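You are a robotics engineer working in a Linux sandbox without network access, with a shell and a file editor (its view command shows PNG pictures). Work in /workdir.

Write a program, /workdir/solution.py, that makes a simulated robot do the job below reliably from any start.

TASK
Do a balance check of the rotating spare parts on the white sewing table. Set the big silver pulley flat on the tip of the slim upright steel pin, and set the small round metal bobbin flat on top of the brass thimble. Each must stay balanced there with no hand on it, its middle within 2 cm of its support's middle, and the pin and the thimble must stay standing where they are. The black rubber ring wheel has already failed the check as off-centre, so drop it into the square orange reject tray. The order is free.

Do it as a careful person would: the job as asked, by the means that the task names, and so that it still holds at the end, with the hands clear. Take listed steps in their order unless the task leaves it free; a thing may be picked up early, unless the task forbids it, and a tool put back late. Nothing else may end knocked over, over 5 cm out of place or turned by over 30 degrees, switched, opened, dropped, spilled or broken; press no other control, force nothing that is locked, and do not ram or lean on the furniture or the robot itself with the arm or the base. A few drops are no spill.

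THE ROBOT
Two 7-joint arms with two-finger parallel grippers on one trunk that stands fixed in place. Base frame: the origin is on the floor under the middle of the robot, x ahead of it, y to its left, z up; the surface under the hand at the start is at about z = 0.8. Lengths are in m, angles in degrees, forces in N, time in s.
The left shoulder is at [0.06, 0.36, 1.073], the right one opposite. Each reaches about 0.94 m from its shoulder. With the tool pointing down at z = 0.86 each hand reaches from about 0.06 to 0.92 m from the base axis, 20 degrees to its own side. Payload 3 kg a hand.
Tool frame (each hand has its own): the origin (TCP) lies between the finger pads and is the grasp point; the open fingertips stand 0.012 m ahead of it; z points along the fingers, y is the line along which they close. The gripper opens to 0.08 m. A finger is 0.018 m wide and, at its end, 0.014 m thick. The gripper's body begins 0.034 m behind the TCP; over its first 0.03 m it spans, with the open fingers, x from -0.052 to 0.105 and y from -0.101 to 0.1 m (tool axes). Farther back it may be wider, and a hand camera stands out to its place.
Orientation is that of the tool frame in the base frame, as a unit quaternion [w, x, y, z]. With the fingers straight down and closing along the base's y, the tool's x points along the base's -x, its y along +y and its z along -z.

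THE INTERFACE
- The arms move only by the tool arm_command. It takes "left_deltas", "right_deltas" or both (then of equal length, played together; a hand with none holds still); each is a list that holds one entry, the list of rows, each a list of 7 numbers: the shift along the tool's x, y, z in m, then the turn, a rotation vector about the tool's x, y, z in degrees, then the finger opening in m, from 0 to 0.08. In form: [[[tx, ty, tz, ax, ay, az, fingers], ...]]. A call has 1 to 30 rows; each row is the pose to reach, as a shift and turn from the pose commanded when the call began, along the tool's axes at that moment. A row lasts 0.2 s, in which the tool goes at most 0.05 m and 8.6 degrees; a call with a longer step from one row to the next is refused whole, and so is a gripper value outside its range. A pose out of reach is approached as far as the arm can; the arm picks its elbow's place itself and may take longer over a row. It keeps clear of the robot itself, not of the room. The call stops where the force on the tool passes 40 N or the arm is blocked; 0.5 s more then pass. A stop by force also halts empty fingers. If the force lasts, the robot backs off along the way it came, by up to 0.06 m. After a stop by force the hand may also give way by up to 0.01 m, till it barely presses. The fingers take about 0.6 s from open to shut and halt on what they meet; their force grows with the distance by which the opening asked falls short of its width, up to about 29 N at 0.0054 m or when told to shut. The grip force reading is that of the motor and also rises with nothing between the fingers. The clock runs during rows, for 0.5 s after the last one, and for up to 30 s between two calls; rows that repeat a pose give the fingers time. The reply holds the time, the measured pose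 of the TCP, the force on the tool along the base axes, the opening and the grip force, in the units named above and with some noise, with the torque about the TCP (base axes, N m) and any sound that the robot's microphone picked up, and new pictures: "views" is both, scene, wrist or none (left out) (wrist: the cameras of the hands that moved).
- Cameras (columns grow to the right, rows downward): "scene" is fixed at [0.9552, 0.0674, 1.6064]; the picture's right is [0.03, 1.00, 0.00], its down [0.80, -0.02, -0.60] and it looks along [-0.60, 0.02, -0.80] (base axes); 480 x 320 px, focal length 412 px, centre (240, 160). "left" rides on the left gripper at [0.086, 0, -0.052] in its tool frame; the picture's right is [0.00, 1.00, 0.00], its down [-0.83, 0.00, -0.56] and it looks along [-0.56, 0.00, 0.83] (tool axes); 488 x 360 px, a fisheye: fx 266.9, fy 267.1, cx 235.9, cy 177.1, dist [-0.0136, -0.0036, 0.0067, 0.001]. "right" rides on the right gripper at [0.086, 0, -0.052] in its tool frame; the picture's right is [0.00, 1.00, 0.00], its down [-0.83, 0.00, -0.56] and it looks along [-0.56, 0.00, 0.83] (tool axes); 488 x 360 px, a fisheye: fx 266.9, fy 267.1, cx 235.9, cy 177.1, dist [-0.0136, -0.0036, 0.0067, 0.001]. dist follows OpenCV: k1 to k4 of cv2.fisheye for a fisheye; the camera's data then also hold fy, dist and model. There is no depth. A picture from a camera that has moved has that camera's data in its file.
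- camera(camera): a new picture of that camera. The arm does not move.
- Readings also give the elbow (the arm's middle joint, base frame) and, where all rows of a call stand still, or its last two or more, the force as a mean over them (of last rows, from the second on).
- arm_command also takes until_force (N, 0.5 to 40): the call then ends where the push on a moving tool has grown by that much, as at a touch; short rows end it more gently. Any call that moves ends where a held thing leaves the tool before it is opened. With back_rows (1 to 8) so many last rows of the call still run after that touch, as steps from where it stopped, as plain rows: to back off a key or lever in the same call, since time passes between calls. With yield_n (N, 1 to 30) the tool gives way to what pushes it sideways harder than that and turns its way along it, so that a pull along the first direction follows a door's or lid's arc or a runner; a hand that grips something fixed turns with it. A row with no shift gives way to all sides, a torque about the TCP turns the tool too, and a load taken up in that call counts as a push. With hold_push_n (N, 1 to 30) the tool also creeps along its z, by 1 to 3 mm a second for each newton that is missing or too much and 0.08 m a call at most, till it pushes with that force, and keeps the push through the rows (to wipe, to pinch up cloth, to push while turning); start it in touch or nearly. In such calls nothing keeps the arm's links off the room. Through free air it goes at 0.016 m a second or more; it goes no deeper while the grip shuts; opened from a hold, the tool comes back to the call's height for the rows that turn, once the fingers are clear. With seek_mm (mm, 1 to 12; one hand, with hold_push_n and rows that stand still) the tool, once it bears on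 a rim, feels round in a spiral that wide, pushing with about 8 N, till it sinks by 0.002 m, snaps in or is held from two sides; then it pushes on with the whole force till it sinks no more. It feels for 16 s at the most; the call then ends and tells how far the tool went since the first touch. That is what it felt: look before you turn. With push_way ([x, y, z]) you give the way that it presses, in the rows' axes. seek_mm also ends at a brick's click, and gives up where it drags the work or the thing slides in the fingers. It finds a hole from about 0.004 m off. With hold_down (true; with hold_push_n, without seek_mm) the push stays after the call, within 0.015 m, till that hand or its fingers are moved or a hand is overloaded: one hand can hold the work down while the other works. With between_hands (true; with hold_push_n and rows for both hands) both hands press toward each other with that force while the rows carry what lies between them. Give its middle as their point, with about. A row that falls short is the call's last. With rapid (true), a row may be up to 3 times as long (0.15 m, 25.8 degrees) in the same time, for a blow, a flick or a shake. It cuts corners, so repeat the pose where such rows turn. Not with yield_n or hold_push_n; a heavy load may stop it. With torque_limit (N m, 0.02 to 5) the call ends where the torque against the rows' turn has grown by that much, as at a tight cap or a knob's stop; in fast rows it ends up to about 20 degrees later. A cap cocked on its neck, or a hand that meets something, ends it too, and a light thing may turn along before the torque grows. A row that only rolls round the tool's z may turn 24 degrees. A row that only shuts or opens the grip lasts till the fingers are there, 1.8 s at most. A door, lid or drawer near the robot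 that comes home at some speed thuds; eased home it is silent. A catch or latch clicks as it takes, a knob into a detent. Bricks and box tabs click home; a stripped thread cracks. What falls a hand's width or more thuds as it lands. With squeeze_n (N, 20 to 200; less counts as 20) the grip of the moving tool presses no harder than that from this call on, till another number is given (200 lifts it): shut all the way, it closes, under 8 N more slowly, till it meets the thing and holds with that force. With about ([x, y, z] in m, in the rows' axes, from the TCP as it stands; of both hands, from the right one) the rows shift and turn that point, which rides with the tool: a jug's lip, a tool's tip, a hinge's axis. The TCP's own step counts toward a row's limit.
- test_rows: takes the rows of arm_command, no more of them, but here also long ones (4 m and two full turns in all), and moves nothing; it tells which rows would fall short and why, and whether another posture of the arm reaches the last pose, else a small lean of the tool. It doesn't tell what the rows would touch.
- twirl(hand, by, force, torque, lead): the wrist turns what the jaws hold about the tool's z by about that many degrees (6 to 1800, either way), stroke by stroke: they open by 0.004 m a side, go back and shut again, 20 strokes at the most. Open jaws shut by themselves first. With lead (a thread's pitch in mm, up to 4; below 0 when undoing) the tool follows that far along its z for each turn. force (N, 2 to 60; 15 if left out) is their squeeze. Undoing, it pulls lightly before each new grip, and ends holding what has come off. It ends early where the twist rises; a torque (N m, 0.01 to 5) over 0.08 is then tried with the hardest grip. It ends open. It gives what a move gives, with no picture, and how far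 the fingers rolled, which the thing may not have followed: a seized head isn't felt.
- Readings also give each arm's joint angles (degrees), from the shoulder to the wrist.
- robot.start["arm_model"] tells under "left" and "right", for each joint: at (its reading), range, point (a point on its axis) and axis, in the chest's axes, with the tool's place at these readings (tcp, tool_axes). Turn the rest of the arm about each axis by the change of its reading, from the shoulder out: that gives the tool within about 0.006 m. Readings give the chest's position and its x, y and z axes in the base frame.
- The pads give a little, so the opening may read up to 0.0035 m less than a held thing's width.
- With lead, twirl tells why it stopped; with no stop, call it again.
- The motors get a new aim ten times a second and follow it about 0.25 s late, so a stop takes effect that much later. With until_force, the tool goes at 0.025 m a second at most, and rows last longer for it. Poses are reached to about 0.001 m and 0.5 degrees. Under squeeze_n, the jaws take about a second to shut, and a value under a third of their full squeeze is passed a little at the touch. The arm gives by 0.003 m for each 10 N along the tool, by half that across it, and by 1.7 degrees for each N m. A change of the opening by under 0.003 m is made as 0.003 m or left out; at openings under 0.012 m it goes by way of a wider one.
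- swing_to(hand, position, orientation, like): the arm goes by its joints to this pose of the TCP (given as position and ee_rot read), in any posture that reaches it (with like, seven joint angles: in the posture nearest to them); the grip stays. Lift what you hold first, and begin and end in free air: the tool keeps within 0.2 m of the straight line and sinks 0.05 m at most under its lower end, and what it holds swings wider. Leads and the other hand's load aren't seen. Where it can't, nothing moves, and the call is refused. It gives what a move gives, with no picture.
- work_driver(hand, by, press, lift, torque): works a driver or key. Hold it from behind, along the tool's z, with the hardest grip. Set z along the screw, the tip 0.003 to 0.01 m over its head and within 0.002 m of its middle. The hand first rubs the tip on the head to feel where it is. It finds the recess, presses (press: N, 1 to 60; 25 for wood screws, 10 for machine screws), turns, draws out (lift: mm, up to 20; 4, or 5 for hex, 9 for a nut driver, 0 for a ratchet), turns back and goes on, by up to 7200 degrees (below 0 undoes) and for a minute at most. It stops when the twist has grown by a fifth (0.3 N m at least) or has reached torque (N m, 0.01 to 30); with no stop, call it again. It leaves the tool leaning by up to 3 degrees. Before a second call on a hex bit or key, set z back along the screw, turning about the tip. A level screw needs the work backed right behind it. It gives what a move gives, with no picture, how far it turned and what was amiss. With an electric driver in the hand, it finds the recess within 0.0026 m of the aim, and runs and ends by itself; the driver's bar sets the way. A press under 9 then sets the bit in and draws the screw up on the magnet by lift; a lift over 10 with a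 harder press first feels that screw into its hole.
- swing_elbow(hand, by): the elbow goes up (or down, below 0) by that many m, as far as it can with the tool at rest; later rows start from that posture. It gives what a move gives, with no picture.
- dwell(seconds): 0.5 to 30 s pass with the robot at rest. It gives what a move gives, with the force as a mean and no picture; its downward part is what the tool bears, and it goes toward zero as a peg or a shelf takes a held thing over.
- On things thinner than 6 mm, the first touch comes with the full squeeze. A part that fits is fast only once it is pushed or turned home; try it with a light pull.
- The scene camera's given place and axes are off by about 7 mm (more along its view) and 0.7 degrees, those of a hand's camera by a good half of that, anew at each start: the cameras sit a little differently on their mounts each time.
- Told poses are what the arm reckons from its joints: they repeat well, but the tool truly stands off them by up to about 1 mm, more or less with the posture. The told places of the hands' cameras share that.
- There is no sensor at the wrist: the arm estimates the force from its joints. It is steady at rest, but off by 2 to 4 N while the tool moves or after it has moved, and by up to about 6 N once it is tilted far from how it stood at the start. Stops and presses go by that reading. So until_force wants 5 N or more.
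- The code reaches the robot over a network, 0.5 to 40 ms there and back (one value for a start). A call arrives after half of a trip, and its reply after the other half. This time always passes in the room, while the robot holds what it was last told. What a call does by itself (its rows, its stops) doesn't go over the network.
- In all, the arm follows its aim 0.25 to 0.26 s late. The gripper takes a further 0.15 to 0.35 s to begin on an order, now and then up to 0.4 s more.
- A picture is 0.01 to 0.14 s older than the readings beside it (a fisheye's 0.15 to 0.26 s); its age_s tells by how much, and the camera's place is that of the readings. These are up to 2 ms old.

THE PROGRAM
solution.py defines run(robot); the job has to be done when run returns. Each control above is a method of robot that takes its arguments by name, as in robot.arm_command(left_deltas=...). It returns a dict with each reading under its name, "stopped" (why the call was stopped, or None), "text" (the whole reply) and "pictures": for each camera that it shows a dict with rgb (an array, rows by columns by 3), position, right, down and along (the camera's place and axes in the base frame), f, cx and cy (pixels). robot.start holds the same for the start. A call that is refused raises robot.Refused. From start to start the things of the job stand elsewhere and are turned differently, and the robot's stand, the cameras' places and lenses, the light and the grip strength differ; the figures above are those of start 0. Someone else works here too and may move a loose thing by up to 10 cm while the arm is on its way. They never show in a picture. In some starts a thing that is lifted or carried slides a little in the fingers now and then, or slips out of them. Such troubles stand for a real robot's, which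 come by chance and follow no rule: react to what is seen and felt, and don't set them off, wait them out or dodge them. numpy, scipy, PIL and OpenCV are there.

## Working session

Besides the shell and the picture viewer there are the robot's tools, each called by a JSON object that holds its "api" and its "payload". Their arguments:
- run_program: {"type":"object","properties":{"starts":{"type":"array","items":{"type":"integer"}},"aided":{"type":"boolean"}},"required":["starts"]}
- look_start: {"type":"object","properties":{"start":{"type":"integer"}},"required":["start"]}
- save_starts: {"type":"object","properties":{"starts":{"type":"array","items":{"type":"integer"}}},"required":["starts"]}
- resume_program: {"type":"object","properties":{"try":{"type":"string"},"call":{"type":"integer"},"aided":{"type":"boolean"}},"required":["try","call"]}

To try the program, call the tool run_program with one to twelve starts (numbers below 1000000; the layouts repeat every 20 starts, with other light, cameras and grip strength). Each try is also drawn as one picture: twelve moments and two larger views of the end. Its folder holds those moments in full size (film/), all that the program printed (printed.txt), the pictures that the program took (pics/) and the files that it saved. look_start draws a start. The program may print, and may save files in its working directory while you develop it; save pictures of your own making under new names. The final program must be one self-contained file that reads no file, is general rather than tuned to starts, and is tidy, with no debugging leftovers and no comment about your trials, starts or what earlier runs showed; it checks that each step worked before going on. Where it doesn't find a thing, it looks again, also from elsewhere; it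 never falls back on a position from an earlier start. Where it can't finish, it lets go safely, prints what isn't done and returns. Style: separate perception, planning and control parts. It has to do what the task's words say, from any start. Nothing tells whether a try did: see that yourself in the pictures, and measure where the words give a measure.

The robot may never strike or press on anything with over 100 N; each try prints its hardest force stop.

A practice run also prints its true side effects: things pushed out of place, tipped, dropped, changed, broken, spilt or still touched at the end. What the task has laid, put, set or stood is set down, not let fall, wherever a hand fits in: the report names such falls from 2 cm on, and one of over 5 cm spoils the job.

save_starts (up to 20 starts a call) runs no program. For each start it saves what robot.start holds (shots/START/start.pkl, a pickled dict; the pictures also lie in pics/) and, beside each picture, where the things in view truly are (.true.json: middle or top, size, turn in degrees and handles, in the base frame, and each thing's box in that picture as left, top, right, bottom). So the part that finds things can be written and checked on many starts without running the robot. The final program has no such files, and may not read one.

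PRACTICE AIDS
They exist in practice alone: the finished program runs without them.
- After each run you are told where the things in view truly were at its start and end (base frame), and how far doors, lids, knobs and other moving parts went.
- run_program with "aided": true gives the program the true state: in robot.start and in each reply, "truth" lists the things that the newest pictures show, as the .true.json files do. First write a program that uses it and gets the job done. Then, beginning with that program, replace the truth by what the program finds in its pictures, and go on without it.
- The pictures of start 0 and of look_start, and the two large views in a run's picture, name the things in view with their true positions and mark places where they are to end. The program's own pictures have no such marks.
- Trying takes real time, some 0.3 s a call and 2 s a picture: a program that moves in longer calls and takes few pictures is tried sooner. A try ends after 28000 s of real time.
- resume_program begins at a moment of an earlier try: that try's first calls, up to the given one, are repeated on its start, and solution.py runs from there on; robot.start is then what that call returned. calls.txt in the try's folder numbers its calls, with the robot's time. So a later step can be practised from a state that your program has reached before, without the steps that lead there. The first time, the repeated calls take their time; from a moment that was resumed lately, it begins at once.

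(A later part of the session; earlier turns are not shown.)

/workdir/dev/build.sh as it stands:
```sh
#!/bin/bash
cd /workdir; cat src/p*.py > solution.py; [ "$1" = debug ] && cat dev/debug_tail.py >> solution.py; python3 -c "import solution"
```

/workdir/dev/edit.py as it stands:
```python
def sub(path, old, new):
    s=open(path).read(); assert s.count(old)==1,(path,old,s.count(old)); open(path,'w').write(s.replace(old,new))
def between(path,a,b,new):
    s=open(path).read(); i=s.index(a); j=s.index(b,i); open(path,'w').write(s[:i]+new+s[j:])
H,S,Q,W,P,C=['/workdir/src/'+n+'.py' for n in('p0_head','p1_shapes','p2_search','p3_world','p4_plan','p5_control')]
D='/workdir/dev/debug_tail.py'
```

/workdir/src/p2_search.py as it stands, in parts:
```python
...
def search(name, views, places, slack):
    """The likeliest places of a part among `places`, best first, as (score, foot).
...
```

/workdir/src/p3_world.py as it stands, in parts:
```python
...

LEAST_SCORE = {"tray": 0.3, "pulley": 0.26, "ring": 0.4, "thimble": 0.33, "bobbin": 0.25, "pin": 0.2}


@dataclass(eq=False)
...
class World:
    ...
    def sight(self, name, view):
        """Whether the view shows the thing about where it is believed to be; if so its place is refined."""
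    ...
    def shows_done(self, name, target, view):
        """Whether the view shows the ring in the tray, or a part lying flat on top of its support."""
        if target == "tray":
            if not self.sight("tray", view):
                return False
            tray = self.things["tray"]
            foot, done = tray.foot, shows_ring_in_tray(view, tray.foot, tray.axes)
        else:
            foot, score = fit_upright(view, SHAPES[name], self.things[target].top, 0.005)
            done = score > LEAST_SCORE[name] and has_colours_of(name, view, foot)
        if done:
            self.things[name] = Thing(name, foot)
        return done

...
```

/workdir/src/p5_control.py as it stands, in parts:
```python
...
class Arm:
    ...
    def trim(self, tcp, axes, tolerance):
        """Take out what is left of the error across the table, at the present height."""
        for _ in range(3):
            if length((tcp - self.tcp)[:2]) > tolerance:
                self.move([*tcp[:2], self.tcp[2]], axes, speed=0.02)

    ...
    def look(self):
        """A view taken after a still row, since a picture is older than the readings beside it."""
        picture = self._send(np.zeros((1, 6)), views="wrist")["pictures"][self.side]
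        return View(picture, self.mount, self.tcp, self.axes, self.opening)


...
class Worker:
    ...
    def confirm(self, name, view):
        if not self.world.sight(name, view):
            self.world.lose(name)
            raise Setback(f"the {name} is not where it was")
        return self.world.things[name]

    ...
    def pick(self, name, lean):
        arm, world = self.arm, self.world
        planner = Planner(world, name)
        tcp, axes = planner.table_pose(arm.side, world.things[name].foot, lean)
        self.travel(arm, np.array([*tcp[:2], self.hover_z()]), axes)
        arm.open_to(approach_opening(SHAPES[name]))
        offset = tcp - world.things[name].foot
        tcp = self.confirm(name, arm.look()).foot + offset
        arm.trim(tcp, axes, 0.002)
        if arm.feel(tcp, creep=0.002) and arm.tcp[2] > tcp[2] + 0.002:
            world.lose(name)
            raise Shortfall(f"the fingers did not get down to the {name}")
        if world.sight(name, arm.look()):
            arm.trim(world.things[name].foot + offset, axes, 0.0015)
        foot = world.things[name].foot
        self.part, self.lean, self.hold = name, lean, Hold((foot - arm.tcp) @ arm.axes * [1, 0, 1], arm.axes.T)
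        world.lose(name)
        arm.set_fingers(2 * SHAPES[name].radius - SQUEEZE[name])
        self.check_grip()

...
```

View /workdir/dev/a.png

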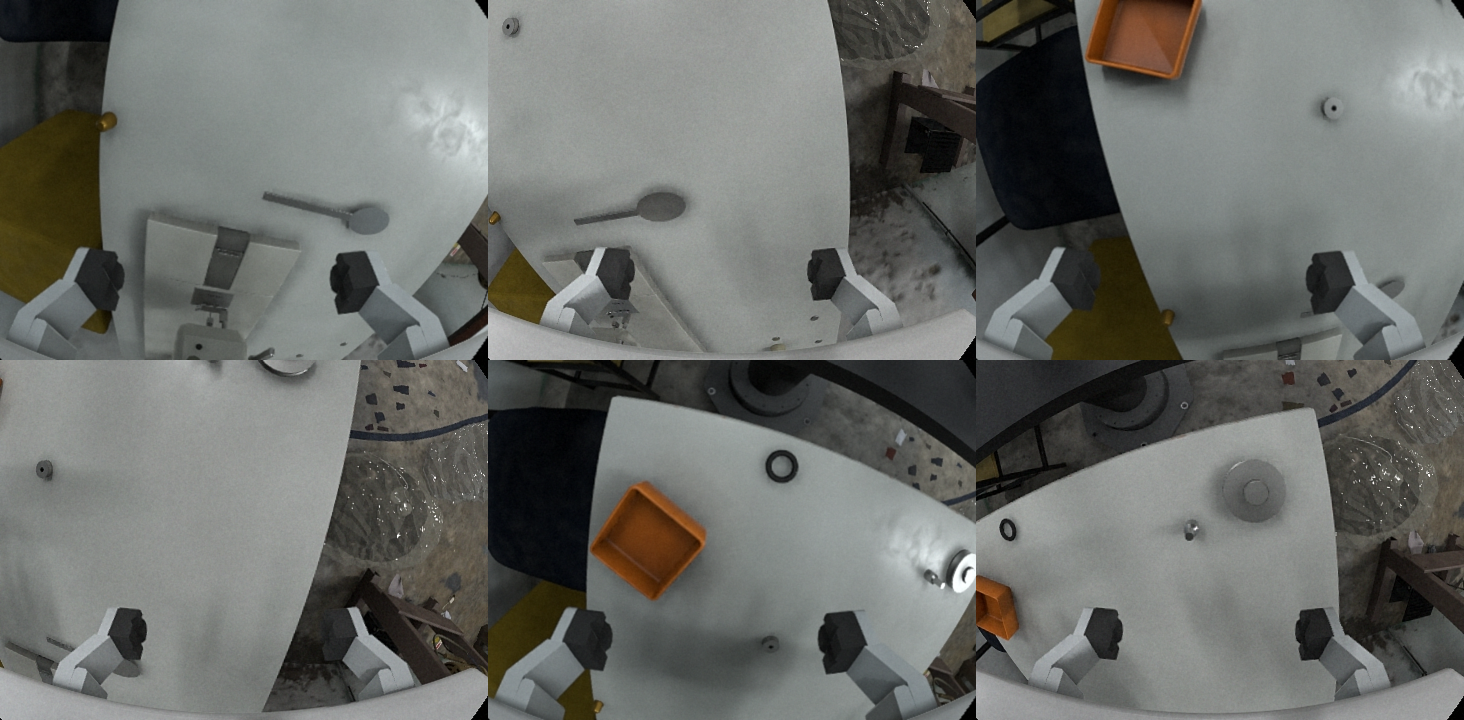

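```bash
cd /workdir && dev/build.sh debug
```

```text
(no output)
```

{"api": "run_program", "payload": {"starts": [58,43,44,46,48,50,51,52,54,57]}}

```text
start 58: the program ran to its end; ended at 160 s after 86 calls; force stops 0; side effects: none; picture: runs/010_start58/film.png
truly, at the start (base frame, m): new small pulley middle [0.344, 0.311, 0.812], turned 130.0 degrees; press die middle [0.425, 0.213, 0.817], turned -27.0 degrees; full bobbin middle [0.331, 0.05, 0.804], turned -123.0 degrees; new thimble middle [0.417, -0.072, 0.81], turned -164.0 degrees; new winder tyre middle [0.297, -0.116, 0.803], turned 106.0 degrees; counting cup middle [0.569, 0.001, 0.817], turned 75.0 degrees; spoon middle [0.72, 0.209, 0.804], turned -90.0 degrees; corner lockstitch machine tension knob middle [0.906, -0.088, 0.95], turned to 90.0 degrees (shut 0.0, open 180.0); corner lockstitch machine foot lifter middle [0.879, 0.025, 0.913], turned to 70.0 degrees (shut 0.0, open 70.0); corner lockstitch machine slide plate middle [0.83, -0.035, 0.817], slid to 0.0 (shut 0.0, open 0.045); corner lockstitch machine table drawer middle [0.46, -0.119, 0.71], slid to 0.0 (shut 0.0, open 0.172); corner lockstitch machine presser foot middle [0.9, -0.02, 0.857], slid to 0.012 (shut 0.0, open 0.012)
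truly, at the end (base frame, m): new small pulley middle [0.425, 0.213, 0.846], turned 120.0 degrees; full bobbin middle [0.417, -0.073, 0.825], turned -141.0 degrees; new thimble middle [0.417, -0.072, 0.811], turned -164.0 degrees; new winder tyre middle [0.571, 0.002, 0.807], turned 133.0 degrees; counting cup middle [0.569, 0.001, 0.817], turned 75.0 degrees
truly, parts that move: corner lockstitch machine tension knob turns from 0 (shut) to 180 (open) degrees: 90 at the start, 90 to 90 on the way, 90 at the end; corner lockstitch machine foot lifter turns from 0 (shut) to 70 (open) degrees: 70 at the start, 70 to 70 on the way, 70 at the end; corner lockstitch machine slide plate slides from 0 (shut) to 45 (open) mm: 0 at the start, 0 to 0 on the way, 0 at the end; corner lockstitch machine table drawer slides from 0 (shut) to 172 (open) mm: 0 at the start, 0 to 0 on the way, 0 at the end; corner lockstitch machine presser foot slides from 0 (shut) to 12 (open) mm: 12 at the start, 12 to 12 on the way, 12 at the end; corner lockstitch machine needle bar slides from 0 (shut) to 24 (open) mm: 0 at the start, 0 to 0 on the way, 0 at the end

start 43: the program ran to its end; ended at 203 s after 105 calls; force stops 0; side effects: none; picture: runs/010_start43/film.png
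truly, at the start (base frame, m): new small pulley middle [0.37, 0.303, 0.812], turned -103.0 degrees; press die middle [0.562, 0.108, 0.817], turned 97.0 degrees; full bobbin middle [0.297, 0.151, 0.804], turned -12.0 degrees; new thimble middle [0.283, -0.024, 0.81], turned -167.0 degrees; new winder tyre middle [0.358, -0.123, 0.803], turned -99.0 degrees; counting cup middle [0.436, 0.031, 0.817], turned -14.0 degrees; spoon middle [0.72, 0.217, 0.804], turned -90.0 degrees; corner lockstitch machine table drawer middle [0.46, -0.069, 0.71], slid to 0.0 (shut 0.0, open 0.172); corner lockstitch machine tension knob middle [0.906, -0.038, 0.95], turned to 90.0 degrees (shut 0.0, open 180.0); corner lockstitch machine slide plate middle [0.83, 0.015, 0.817], slid to 0.0 (shut 0.0, open 0.045); corner lockstitch machine foot lifter middle [0.879, 0.075, 0.913], turned to 70.0 degrees (shut 0.0, open 70.0)
truly, at the end (base frame, m): new small pulley middle [0.562, 0.108, 0.846], turned -125.0 degrees; press die middle [0.562, 0.108, 0.817], turned 97.0 degrees; full bobbin middle [0.283, -0.024, 0.825], turned -43.0 degrees; new thimble middle [0.283, -0.024, 0.811], turned -167.0 degrees; new winder tyre middle [0.437, 0.032, 0.807], turned -74.0 degrees; counting cup middle [0.436, 0.031, 0.817], turned -14.0 degrees
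truly, parts that move: corner lockstitch machine table drawer slides from 0 (shut) to 172 (open) mm: 0 at the start, 0 to 0 on the way, 0 at the end; corner lockstitch machine tension knob turns from 0 (shut) to 180 (open) degrees: 90 at the start, 90 to 90 on the way, 90 at the end; corner lockstitch machine slide plate slides from 0 (shut) to 45 (open) mm: 0 at the start, 0 to 0 on the way, 0 at the end; corner lockstitch machine foot lifter turns from 0 (shut) to 70 (open) degrees: 70 at the start, 70 to 70 on the way, 70 at the end; corner lockstitch machine presser foot slides from 0 (shut) to 12 (open) mm: 12 at the start, 12 to 12 on the way, 12 at the end; corner lockstitch machine needle bar slides from 0 (shut) to 24 (open) mm: 0 at the start, 0 to 0 on the way, 0 at the end; corner lockstitch machine feed dog slides from -6 (shut) to 6 (open) mm: 0 at the start, 0 to 0 on the way, 0 at the end
bobbin: the bobbin is not in the fingers; trying again

start 44: the program ran to its end; ended at 170 s after 93 calls; force stops 0; side effects: none; picture: runs/010_start44/film.png
truly, at the start (base frame, m): new small pulley middle [0.404, 0.148, 0.812], turned 41.0 degrees; press die middle [0.364, 0.031, 0.817], turned -102.0 degrees; full bobbin middle [0.43, 0.257, 0.804], turned -121.0 degrees; new thimble middle [0.544, 0.21, 0.81], turned 144.0 degrees; new winder tyre middle [0.442, -0.106, 0.803], turned 104.0 degrees; counting cup middle [0.329, -0.151, 0.817], turned 78.0 degrees; spoon middle [0.77, 0.158, 0.804], turned -90.0 degrees; corner lockstitch machine tension knob middle [0.956, -0.088, 0.95], turned to 90.0 degrees (shut 0.0, open 180.0); corner lockstitch machine table drawer middle [0.51, -0.119, 0.71], slid to 0.0 (shut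 0.0, open 0.172); corner lockstitch machine foot lifter middle [0.929, 0.025, 0.913], turned to 70.0 degrees (shut 0.0, open 70.0); corner lockstitch machine slide plate middle [0.88, -0.035, 0.817], slid to 0.0 (shut 0.0, open 0.045)
truly, at the end (base frame, m): new small pulley middle [0.364, 0.031, 0.846], turned 26.0 degrees; press die middle [0.364, 0.031, 0.817], turned -102.0 degrees; full bobbin middle [0.544, 0.209, 0.825], turned -123.0 degrees; new thimble middle [0.544, 0.21, 0.811], turned 144.0 degrees; new winder tyre middle [0.33, -0.151, 0.807], turned 92.0 degrees; counting cup middle [0.329, -0.151, 0.817], turned 78.0 degrees
truly, parts that move: corner lockstitch machine tension knob turns from 0 (shut) to 180 (open) degrees: 90 at the start, 90 to 90 on the way, 90 at the end; corner lockstitch machine table drawer slides from 0 (shut) to 172 (open) mm: 0 at the start, 0 to 0 on the way, 0 at the end; corner lockstitch machine foot lifter turns from 0 (shut) to 70 (open) degrees: 70 at the start, 70 to 70 on the way, 70 at the end; corner lockstitch machine slide plate slides from 0 (shut) to 45 (open) mm: 0 at the start, 0 to 0 on the way, 0 at the end; corner lockstitch machine presser foot slides from 0 (shut) to 12 (open) mm: 12 at the start, 12 to 12 on the way, 12 at the end; corner lockstitch machine needle bar slides from 0 (shut) to 24 (open) mm: 0 at the start, 0 to 0 on the way, 0 at the end

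start 46: the program ran to its end; ended at 183 s after 101 calls; force stops 0; side effects: none; picture: runs/010_start46/film.png
truly, at the start (base frame, m): new small pulley middle [0.407, 0.143, 0.812], turned -118.0 degrees; press die middle [0.4, 0.227, 0.817], turned -51.0 degrees; full bobbin middle [0.478, 0.218, 0.804], turned -161.0 degrees; new thimble middle [0.705, -0.032, 0.81], turned -37.0 degrees; new winder tyre middle [0.514, -0.07, 0.803], turned -29.0 degrees; counting cup middle [0.355, -0.1, 0.817], turned 12.0 degrees; corner lockstitch machine table drawer middle [0.51, -0.169, 0.71], slid to 0.0 (shut 0.0, open 0.172); spoon middle [0.77, 0.214, 0.804], turned -90.0 degrees
truly, at the end (base frame, m): new small pulley middle [0.4, 0.227, 0.846], turned -107.0 degrees; full bobbin middle [0.705, -0.033, 0.825], turned 172.0 degrees; new thimble middle [0.705, -0.032, 0.811], turned -37.0 degrees; new winder tyre middle [0.356, -0.1, 0.807], turned -21.0 degrees; counting cup middle [0.355, -0.1, 0.817], turned 12.0 degrees
truly, parts that move: corner lockstitch machine table drawer slides from 0 (shut) to 172 (open) mm: 0 at the start, 0 to 0 on the way, 0 at the end; corner lockstitch machine foot lifter turns from 0 (shut) to 70 (open) degrees: 70 at the start, 70 to 70 on the way, 70 at the end; corner lockstitch machine slide plate slides from 0 (shut) to 45 (open) mm: 0 at the start, 0 to 0 on the way, 0 at the end; corner lockstitch machine tension knob turns from 0 (shut) to 180 (open) degrees: 90 at the start, 90 to 90 on the way, 90 at the end; corner lockstitch machine presser foot slides from 0 (shut) to 12 (open) mm: 12 at the start, 12 to 12 on the way, 12 at the end; corner lockstitch machine needle bar slides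 from 0 (shut) to 24 (open) mm: 0 at the start, 0 to 0 on the way, 0 at the end; corner lockstitch machine feed dog slides from -6 (shut) to 6 (open) mm: 0 at the start, 0 to 0 on the way, 0 at the end

start 48: the program ran to its end; ended at 200 s after 106 calls; force stops 0; side effects: none; picture: runs/010_start48/film.png
truly, at the start (base frame, m): new small pulley middle [0.543, 0.094, 0.812], turned 49.0 degrees; press die middle [0.643, 0.176, 0.817], turned -148.0 degrees; full bobbin middle [0.55, -0.143, 0.804], turned -105.0 degrees; new thimble middle [0.716, -0.179, 0.81], turned 106.0 degrees; new winder tyre middle [0.376, -0.093, 0.803], turned -24.0 degrees; counting cup middle [0.453, -0.163, 0.817], turned -94.0 degrees; spoon middle [0.82, 0.153, 0.804], turned -90.0 degrees
truly, at the end (base frame, m): new small pulley middle [0.643, 0.176, 0.846], turned 59.0 degrees; press die middle [0.643, 0.176, 0.817], turned -148.0 degrees; full bobbin middle [0.716, -0.179, 0.825], turned -84.0 degrees; new thimble middle [0.716, -0.179, 0.811], turned 106.0 degrees; new winder tyre middle [0.453, -0.163, 0.807], turned -8.0 degrees; counting cup middle [0.453, -0.163, 0.817], turned -93.0 degrees
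truly, parts that move: corner lockstitch machine slide plate slides from 0 (shut) to 45 (open) mm: 0 at the start, 0 to 0 on the way, 0 at the end; corner lockstitch machine foot lifter turns from 0 (shut) to 70 (open) degrees: 70 at the start, 70 to 70 on the way, 70 at the end; corner lockstitch machine tension knob turns from 0 (shut) to 180 (open) degrees: 90 at the start, 90 to 90 on the way, 90 at the end; corner lockstitch machine table drawer slides from 0 (shut) to 172 (open) mm: 0 at the start, 0 to 0 on the way, 0 at the end; corner lockstitch machine needle bar slides from 0 (shut) to 24 (open) mm: 0 at the start, 0 to 0 on the way, 0 at the end; corner lockstitch machine presser foot slides from 0 (shut) to 12 (open) mm: 12 at the start, 12 to 12 on the way, 12 at the end; corner lockstitch machine feed dog slides from -6 (shut) to 6 (open) mm: 0 at the start, 0 to 0 on the way, 0 at the end
pulley: the pulley is not where it was; trying again

start 50: the program ran to its end; ended at 228 s after 118 calls; force stops 0; side effects: none; picture: runs/010_start50/film.png
truly, at the start (base frame, m): new small pulley middle [0.453, 0.193, 0.812], turned -18.0 degrees; press die middle [0.68, 0.261, 0.817], turned -26.0 degrees; full bobbin middle [0.309, 0.158, 0.804], turned -39.0 degrees; new thimble middle [0.68, 0.102, 0.81], turned -99.0 degrees; new winder tyre middle [0.489, 0.053, 0.803], turned 72.0 degrees; counting cup middle [0.553, -0.211, 0.817], turned -45.0 degrees; spoon middle [0.77, 0.143, 0.804], turned -90.0 degrees; corner lockstitch machine tension knob middle [0.956, -0.138, 0.95], turned to 90.0 degrees (shut 0.0, open 180.0); corner lockstitch machine foot lifter middle [0.929, -0.025, 0.913], turned to 70.0 degrees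 (shut 0.0, open 70.0); corner lockstitch machine slide plate middle [0.88, -0.085, 0.817], slid to 0.0 (shut 0.0, open 0.045); corner lockstitch machine table drawer middle [0.51, -0.169, 0.71], slid to 0.0 (shut 0.0, open 0.172); corner lockstitch machine presser foot middle [0.95, -0.07, 0.857], slid to 0.012 (shut 0.0, open 0.012)
truly, at the end (base frame, m): new small pulley middle [0.68, 0.261, 0.846], turned -74.0 degrees; full bobbin middle [0.679, 0.102, 0.825], turned -38.0 degrees; new thimble middle [0.68, 0.102, 0.811], turned -99.0 degrees; new winder tyre middle [0.552, -0.21, 0.807], turned 45.0 degrees; counting cup middle [0.553, -0.211, 0.817], turned -45.0 degrees
truly, parts that move: corner lockstitch machine tension knob turns from 0 (shut) to 180 (open) degrees: 90 at the start, 90 to 90 on the way, 90 at the end; corner lockstitch machine foot lifter turns from 0 (shut) to 70 (open) degrees: 70 at the start, 70 to 70 on the way, 70 at the end; corner lockstitch machine slide plate slides from 0 (shut) to 45 (open) mm: 0 at the start, 0 to 0 on the way, 0 at the end; corner lockstitch machine table drawer slides from 0 (shut) to 172 (open) mm: 0 at the start, 0 to 0 on the way, 0 at the end; corner lockstitch machine presser foot slides from 0 (shut) to 12 (open) mm: 12 at the start, 12 to 12 on the way, 12 at the end; corner lockstitch machine needle bar slides from 0 (shut) to 24 (open) mm: 0 at the start, 0 to 0 on the way, 0 at the end; corner lockstitch machine feed dog slides from -6 (shut) to 6 (open) mm: 0 at the start, 0 to 0 on the way, 0 at the end
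bobbin: stopped in row 15 (left hand): the held thing left the tool; trying again
bobbin: the bobbin is not where it was; trying again

start 51: the program ran to its end; ended at 209 s after 111 calls; force stops 0; side effects: none; picture: runs/010_start51/film.png
truly, at the start (base frame, m): new small pulley middle [0.432, -0.06, 0.812], turned -2.0 degrees; press die middle [0.579, 0.323, 0.817], turned 104.0 degrees; full bobbin middle [0.37, -0.065, 0.804], turned -4.0 degrees; new thimble middle [0.6, 0.104, 0.81], turned -82.0 degrees; new winder tyre middle [0.474, 0.045, 0.803], turned 30.0 degrees; counting cup middle [0.538, -0.165, 0.817], turned 149.0 degrees; spoon middle [0.751, 0.116, 0.804], turned -90.0 degrees
truly, at the end (base frame, m): new small pulley middle [0.58, 0.323, 0.846], turned 2.0 degrees; full bobbin middle [0.599, 0.105, 0.825], turned 27.0 degrees; new thimble middle [0.6, 0.104, 0.811], turned -83.0 degrees; new winder tyre middle [0.538, -0.166, 0.807], turned 6.0 degrees; counting cup middle [0.538, -0.165, 0.817], turned 149.0 degrees
truly, parts that move: corner lockstitch machine slide plate slides from 0 (shut) to 45 (open) mm: 0 at the start, 0 to 0 on the way, 0 at the end; corner lockstitch machine tension knob turns from 0 (shut) to 180 (open) degrees: 90 at the start, 90 to 90 on the way, 90 at the end; corner lockstitch machine table drawer slides from 0 (shut) to 172 (open) mm: 0 at the start, 0 to 0 on the way, 0 at the end; corner lockstitch machine needle bar slides from 0 (shut) to 24 (open) mm: 0 at the start, 0 to 0 on the way, 0 at the end; corner lockstitch machine presser foot slides from 0 (shut) to 12 (open) mm: 12 at the start, 12 to 12 on the way, 12 at the end; corner lockstitch machine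 feed dog slides from -6 (shut) to 6 (open) mm: 0 at the start, 0 to 0 on the way, 0 at the end; corner lockstitch machine foot lifter turns from 0 (shut) to 70 (open) degrees: 70 at the start, 70 to 70 on the way, 70 at the end
bobbin: the bobbin is not in the fingers; trying again

start 52: the program ran to its end; ended at 174 s after 92 calls; force stops 0; side effects: none; picture: runs/010_start52/film.png
truly, at the start (base frame, m): new small pulley middle [0.362, 0.226, 0.812], turned -158.0 degrees; press die middle [0.44, 0.208, 0.817], turned 85.0 degrees; full bobbin middle [0.373, -0.005, 0.804], turned -103.0 degrees; new thimble middle [0.534, -0.155, 0.81], turned -85.0 degrees; new winder tyre middle [0.463, 0.041, 0.803], turned -22.0 degrees; counting cup middle [0.813, 0.05, 0.817], turned -99.0 degrees; corner lockstitch machine tension knob middle [1.006, -0.088, 0.95], turned to 90.0 degrees (shut 0.0, open 180.0); corner lockstitch machine table drawer middle [0.56, -0.119, 0.71], slid to 0.0 (shut 0.0, open 0.172)
truly, at the end (base frame, m): new small pulley middle [0.44, 0.208, 0.846], turned -156.0 degrees; full bobbin middle [0.533, -0.156, 0.825], turned -128.0 degrees; new thimble middle [0.534, -0.155, 0.811], turned -85.0 degrees; new winder tyre middle [0.814, 0.049, 0.807], turned -2.0 degrees; counting cup middle [0.813, 0.05, 0.817], turned -99.0 degrees
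truly, parts that move: corner lockstitch machine tension knob turns from 0 (shut) to 180 (open) degrees: 90 at the start, 90 to 90 on the way, 90 at the end; corner lockstitch machine table drawer slides from 0 (shut) to 172 (open) mm: 0 at the start, 0 to 0 on the way, 0 at the end; corner lockstitch machine slide plate slides from 0 (shut) to 45 (open) mm: 0 at the start, 0 to 0 on the way, 0 at the end; corner lockstitch machine foot lifter turns from 0 (shut) to 70 (open) degrees: 70 at the start, 70 to 70 on the way, 70 at the end; corner lockstitch machine presser foot slides from 0 (shut) to 12 (open) mm: 12 at the start, 12 to 12 on the way, 12 at the end; corner lockstitch machine needle bar slides from 0 (shut) to 24 (open) mm: 0 at the start, 0 to 0 on the way, 0 at the end

start 54: the program ran to its end; ended at 170 s after 92 calls; force stops 0; side effects: none; picture: runs/010_start54/film.png
truly, at the start (base frame, m): new small pulley middle [0.51, 0.162, 0.812], turned -147.0 degrees; press die middle [0.489, 0.014, 0.817], turned 36.0 degrees; full bobbin middle [0.414, 0.113, 0.804], turned -175.0 degrees; new thimble middle [0.356, -0.098, 0.81], turned -159.0 degrees; new winder tyre middle [0.42, -0.208, 0.803], turned 142.0 degrees; counting cup middle [0.621, -0.055, 0.817], turned 166.0 degrees; corner lockstitch machine table drawer middle [0.51, -0.169, 0.71], slid to 0.0 (shut 0.0, open 0.172); spoon middle [0.73, 0.066, 0.804], turned -90.0 degrees; corner lockstitch machine tension knob middle [0.956, -0.138, 0.95], turned to 90.0 degrees (shut 0.0, open 180.0); corner lockstitch machine slide plate middle [0.88, -0.085, 0.817], slid to 0.0 (shut 0.0, open 0.045)
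truly, at the end (base frame, m): new small pulley middle [0.489, 0.014, 0.846], turned -162.0 degrees; press die middle [0.489, 0.014, 0.817], turned 36.0 degrees; full bobbin middle [0.355, -0.097, 0.825], turned 163.0 degrees; new thimble middle [0.356, -0.098, 0.811], turned -159.0 degrees; new winder tyre middle [0.62, -0.055, 0.807], turned 147.0 degrees; counting cup middle [0.621, -0.055, 0.817], turned 166.0 degrees
truly, parts that move: corner lockstitch machine table drawer slides from 0 (shut) to 172 (open) mm: 0 at the start, 0 to 0 on the way, 0 at the end; corner lockstitch machine tension knob turns from 0 (shut) to 180 (open) degrees: 90 at the start, 90 to 90 on the way, 90 at the end; corner lockstitch machine slide plate slides from 0 (shut) to 45 (open) mm: 0 at the start, 0 to 0 on the way, 0 at the end; corner lockstitch machine presser foot slides from 0 (shut) to 12 (open) mm: 12 at the start, 12 to 12 on the way, 12 at the end; corner lockstitch machine foot lifter turns from 0 (shut) to 70 (open) degrees: 70 at the start, 70 to 70 on the way, 70 at the end; corner lockstitch machine needle bar slides from 0 (shut) to 24 (open) mm: 0 at the start, 0 to 0 on the way, 0 at the end

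start 57: the program ran to its end; ended at 158 s after 82 calls; force stops 0; side effects: none; picture: runs/010_start57/film.png
truly, at the start (base frame, m): new small pulley middle [0.518, 0.338, 0.812], turned 108.0 degrees; press die middle [0.458, -0.013, 0.817], turned -43.0 degrees; full bobbin middle [0.373, 0.038, 0.804], turned -68.0 degrees; new thimble middle [0.72, 0.139, 0.81], turned -155.0 degrees; new winder tyre middle [0.394, 0.173, 0.803], turned 40.0 degrees; counting cup middle [0.63, 0.111, 0.817], turned -131.0 degrees; corner lockstitch machine tension knob middle [0.956, -0.038, 0.95], turned to 90.0 degrees (shut 0.0, open 180.0); corner lockstitch machine table drawer middle [0.51, -0.069, 0.71], slid to 0.0 (shut 0.0, open 0.172); corner lockstitch machine slide plate middle [0.88, 0.015, 0.817], slid to 0.0 (shut 0.0, open 0.045); corner lockstitch machine foot lifter middle [0.929, 0.075, 0.913], turned to 70.0 degrees (shut 0.0, open 70.0)
truly, at the end (base frame, m): new small pulley middle [0.458, -0.013, 0.846], turned 67.0 degrees; press die middle [0.458, -0.013, 0.817], turned -43.0 degrees; full bobbin middle [0.72, 0.137, 0.825], turned 20.0 degrees; new thimble middle [0.72, 0.139, 0.811], turned -155.0 degrees; new winder tyre middle [0.63, 0.113, 0.807], turned 46.0 degrees; counting cup middle [0.63, 0.111, 0.817], turned -131.0 degrees
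truly, parts that move: corner lockstitch machine tension knob turns from 0 (shut) to 180 (open) degrees: 90 at the start, 90 to 90 on the way, 90 at the end; corner lockstitch machine table drawer slides from 0 (shut) to 172 (open) mm: 0 at the start, 0 to 0 on the way, 0 at the end; corner lockstitch machine slide plate slides from 0 (shut) to 45 (open) mm: 0 at the start, 0 to 0 on the way, 0 at the end; corner lockstitch machine foot lifter turns from 0 (shut) to 70 (open) degrees: 70 at the start, 70 to 70 on the way, 70 at the end; corner lockstitch machine presser foot slides from 0 (shut) to 12 (open) mm: 12 at the start, 12 to 12 on the way, 12 at the end; corner lockstitch machine needle bar slides from 0 (shut) to 24 (open) mm: 0 at the start, 0 to 0 on the way, 0 at the end; corner lockstitch machine feed dog slides from -6 (shut) to 6 (open) mm: 0 at the start, 0 to 0 on the way, 0 at the end
```

```bash
cd /workdir && cp solution.py dev/v010.py; python3 dev/stats.py 010 | cut -c1-110; for s in 43 51; do grep -E "_send|PRINT" runs/010_start$s/log.txt | sed 's/  */ /g; s/ j\[[^]]*\]//' | cut -c1-130 | grep -B3 -A1 "not in the f"; done; grep -h cpu runs/010*/log.txt | awk '{printf "%.0f ",$3}'
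```

```text
-j3 986 med -10.00 -43.00(010:52@69.5) -43.00(010:52@70.2)
-off bobbin 20 med -0.95 -1.50(010:54@103.3) -1.50(010:57@149.3)
-off pulley 20 med -0.40 -0.70(010:52@157.3) -0.60(010:51@203.7)
fit_held 45 med 0.76 0.56(010:50@193.8) 0.56(010:51@176.8)
fit_resting 25 med 0.73 0.57(010:50@193.8) 0.57(010:54@149.5)
search bobbin 14 med 0.52 0.42(010:50@15.4) 0.44(010:46@15.9)
search pin 10 med 0.41 0.35(010:46@15.9) 0.35(010:51@16.2)
search pulley 11 med 0.57 0.46(010:58@15.8) 0.48(010:54@16.2)
search ring 10 med 0.84 0.74(010:43@17.1) 0.75(010:58@15.8)
search thimble 10 med 0.69 0.57(010:52@16.1) 0.58(010:54@16.2)
shows_done bobbin False 3 med 0.22 0.22(010:51@93.0) 0.22(010:51@100.4)
shows_done bobbin True 20 med 0.75 0.63(010:43@194.4) 0.70(010:51@145.3)
shows_done pulley True 20 med 0.73 0.65(010:51@190.3) 0.67(010:46@158.2)
sight bobbin False 2 med 0.03 0.03(010:43@80.8) 0.02(010:50@113.1)
sight bobbin True 25 med 0.68 0.54(010:51@125.4) 0.55(010:51@78.7)
sight pin True 32 med 0.56 0.39(010:54@132.8) 0.42(010:46@113.4)
sight pulley False 1 med 0.04 0.04(010:48@112.7)
sight pulley True 20 med 0.68 0.53(010:46@128.0) 0.54(010:54@125.1)
sight ring True 20 med 0.94 0.86(010:43@41.7) 0.86(010:58@39.9)
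sight thimble True 39 med 0.82 0.69(010:54@66.9) 0.70(010:54@90.2)
sight tray True 40 med 0.72 0.45(010:51@46.4) 0.51(010:54@47.9)
swings 58 med 0.00 0.00(010:43@102.3) 0.00(010:43@146.3)
80.1 _send #41 right n17 ['until_force'] [296.5 150.9 813.9] o0.039 F[-0.2, 0.5, -0.4] 
80.8 _send #42 right n1 ['views'] [296.6 150.9 814. ] o0.039 F[-0.2, 0.4, -0.4] 
82.6 _send #43 right n3 [] [296.6 150.9 813.9] o0.013 F[-0.1, 0.5, -0.5] 
82.6 PRINT bobbin: the bobbin is not in the fingers; trying again
84.1 _send #44 right n3 [] [296.6 150.9 813.9] o0.039 F[-0.1, 0.5, -0.4] 
82.7 _send #44 left n6 [] [369.3 -64.5 859. ] o0.0197 F[0.7, -0.6, -1.7] 
87.4 _send #45 left n19 [] [634.1 87.4 859.2] o0.0197 F[0.0, -0.2, -0.8] 
88.0 _send #46 left n1 ['views'] [634.6 87.8 859. ] o0.0095 F[-0.1, -0.2, -1.0] stopped in row 1 (left hand): the held thing left 
88.0 PRINT bobbin: the bobbin is not in the fingers; trying again
89.5 _send #47 left n3 [] [634.6 87.9 859. ] o0.0383 F[-0.1, -0.2, -1.0] 
19 17 17 17 19 17 14 16 17 16 
```

```bash
cd /workdir/dev && python3 - <<'E'
from edit import *
sub(W,'''"bobbin": 0.25, "pin": 0.2}
''','''"bobbin": 0.25, "pin": 0.2}
LEAST_SCORE_ON_SUPPORT = 0.4
''')
sub(W,'done = score > LEAST_SCORE[name] and','done = score > LEAST_SCORE_ON_SUPPORT and')
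sub(C,'''        if world.sight(name, arm.look()):
            arm.trim(world.things[name].foot + offset, axes, 0.0015)
        foot = world.things[name].foot
''','''        foot = self.confirm(name, arm.look()).foot
        arm.trim(foot + offset, axes, 0.0015)
''')
E
cd ..; dev/build.sh debug
cat > dev/slips.py <<'E'
import sys,glob,re
nums=lambda s:[float(x) for x in re.findall(r'-?\d+\.?\d*',s)]
for pat in sys.argv[1:]:
  for d in sorted(glob.glob(f'/workdir/runs/{pat}*')):
    prev=0
    for l in open(d+'/log.txt'):
        if '_send' in l:
            o=float(re.search(r' o([\d.e-]+)',l).group(1))
            if 'left the tool' in l: print(d.split('/')[-1],l.split()[0],'out, width',prev,re.sub(' +',' ',l.split('] ')[1])+']')
            prev=o
        if 'fit_held' in l:
            f=nums(l.split('foot')[1])
            if abs(f[0])>3 or abs(f[2]-13.7)>2.5 or abs(f[6])>4: print(d.split('/')[-1],l.split()[0],'slid',f[:3],f[6:8])
E
python3 dev/slips.py 009 010
```

```text
010_start50 86.5 out, width 0.0198 [588.8 72.4 859.9]
010_start51 88.0 out, width 0.0197 [634.6 87.8 859. ]
```

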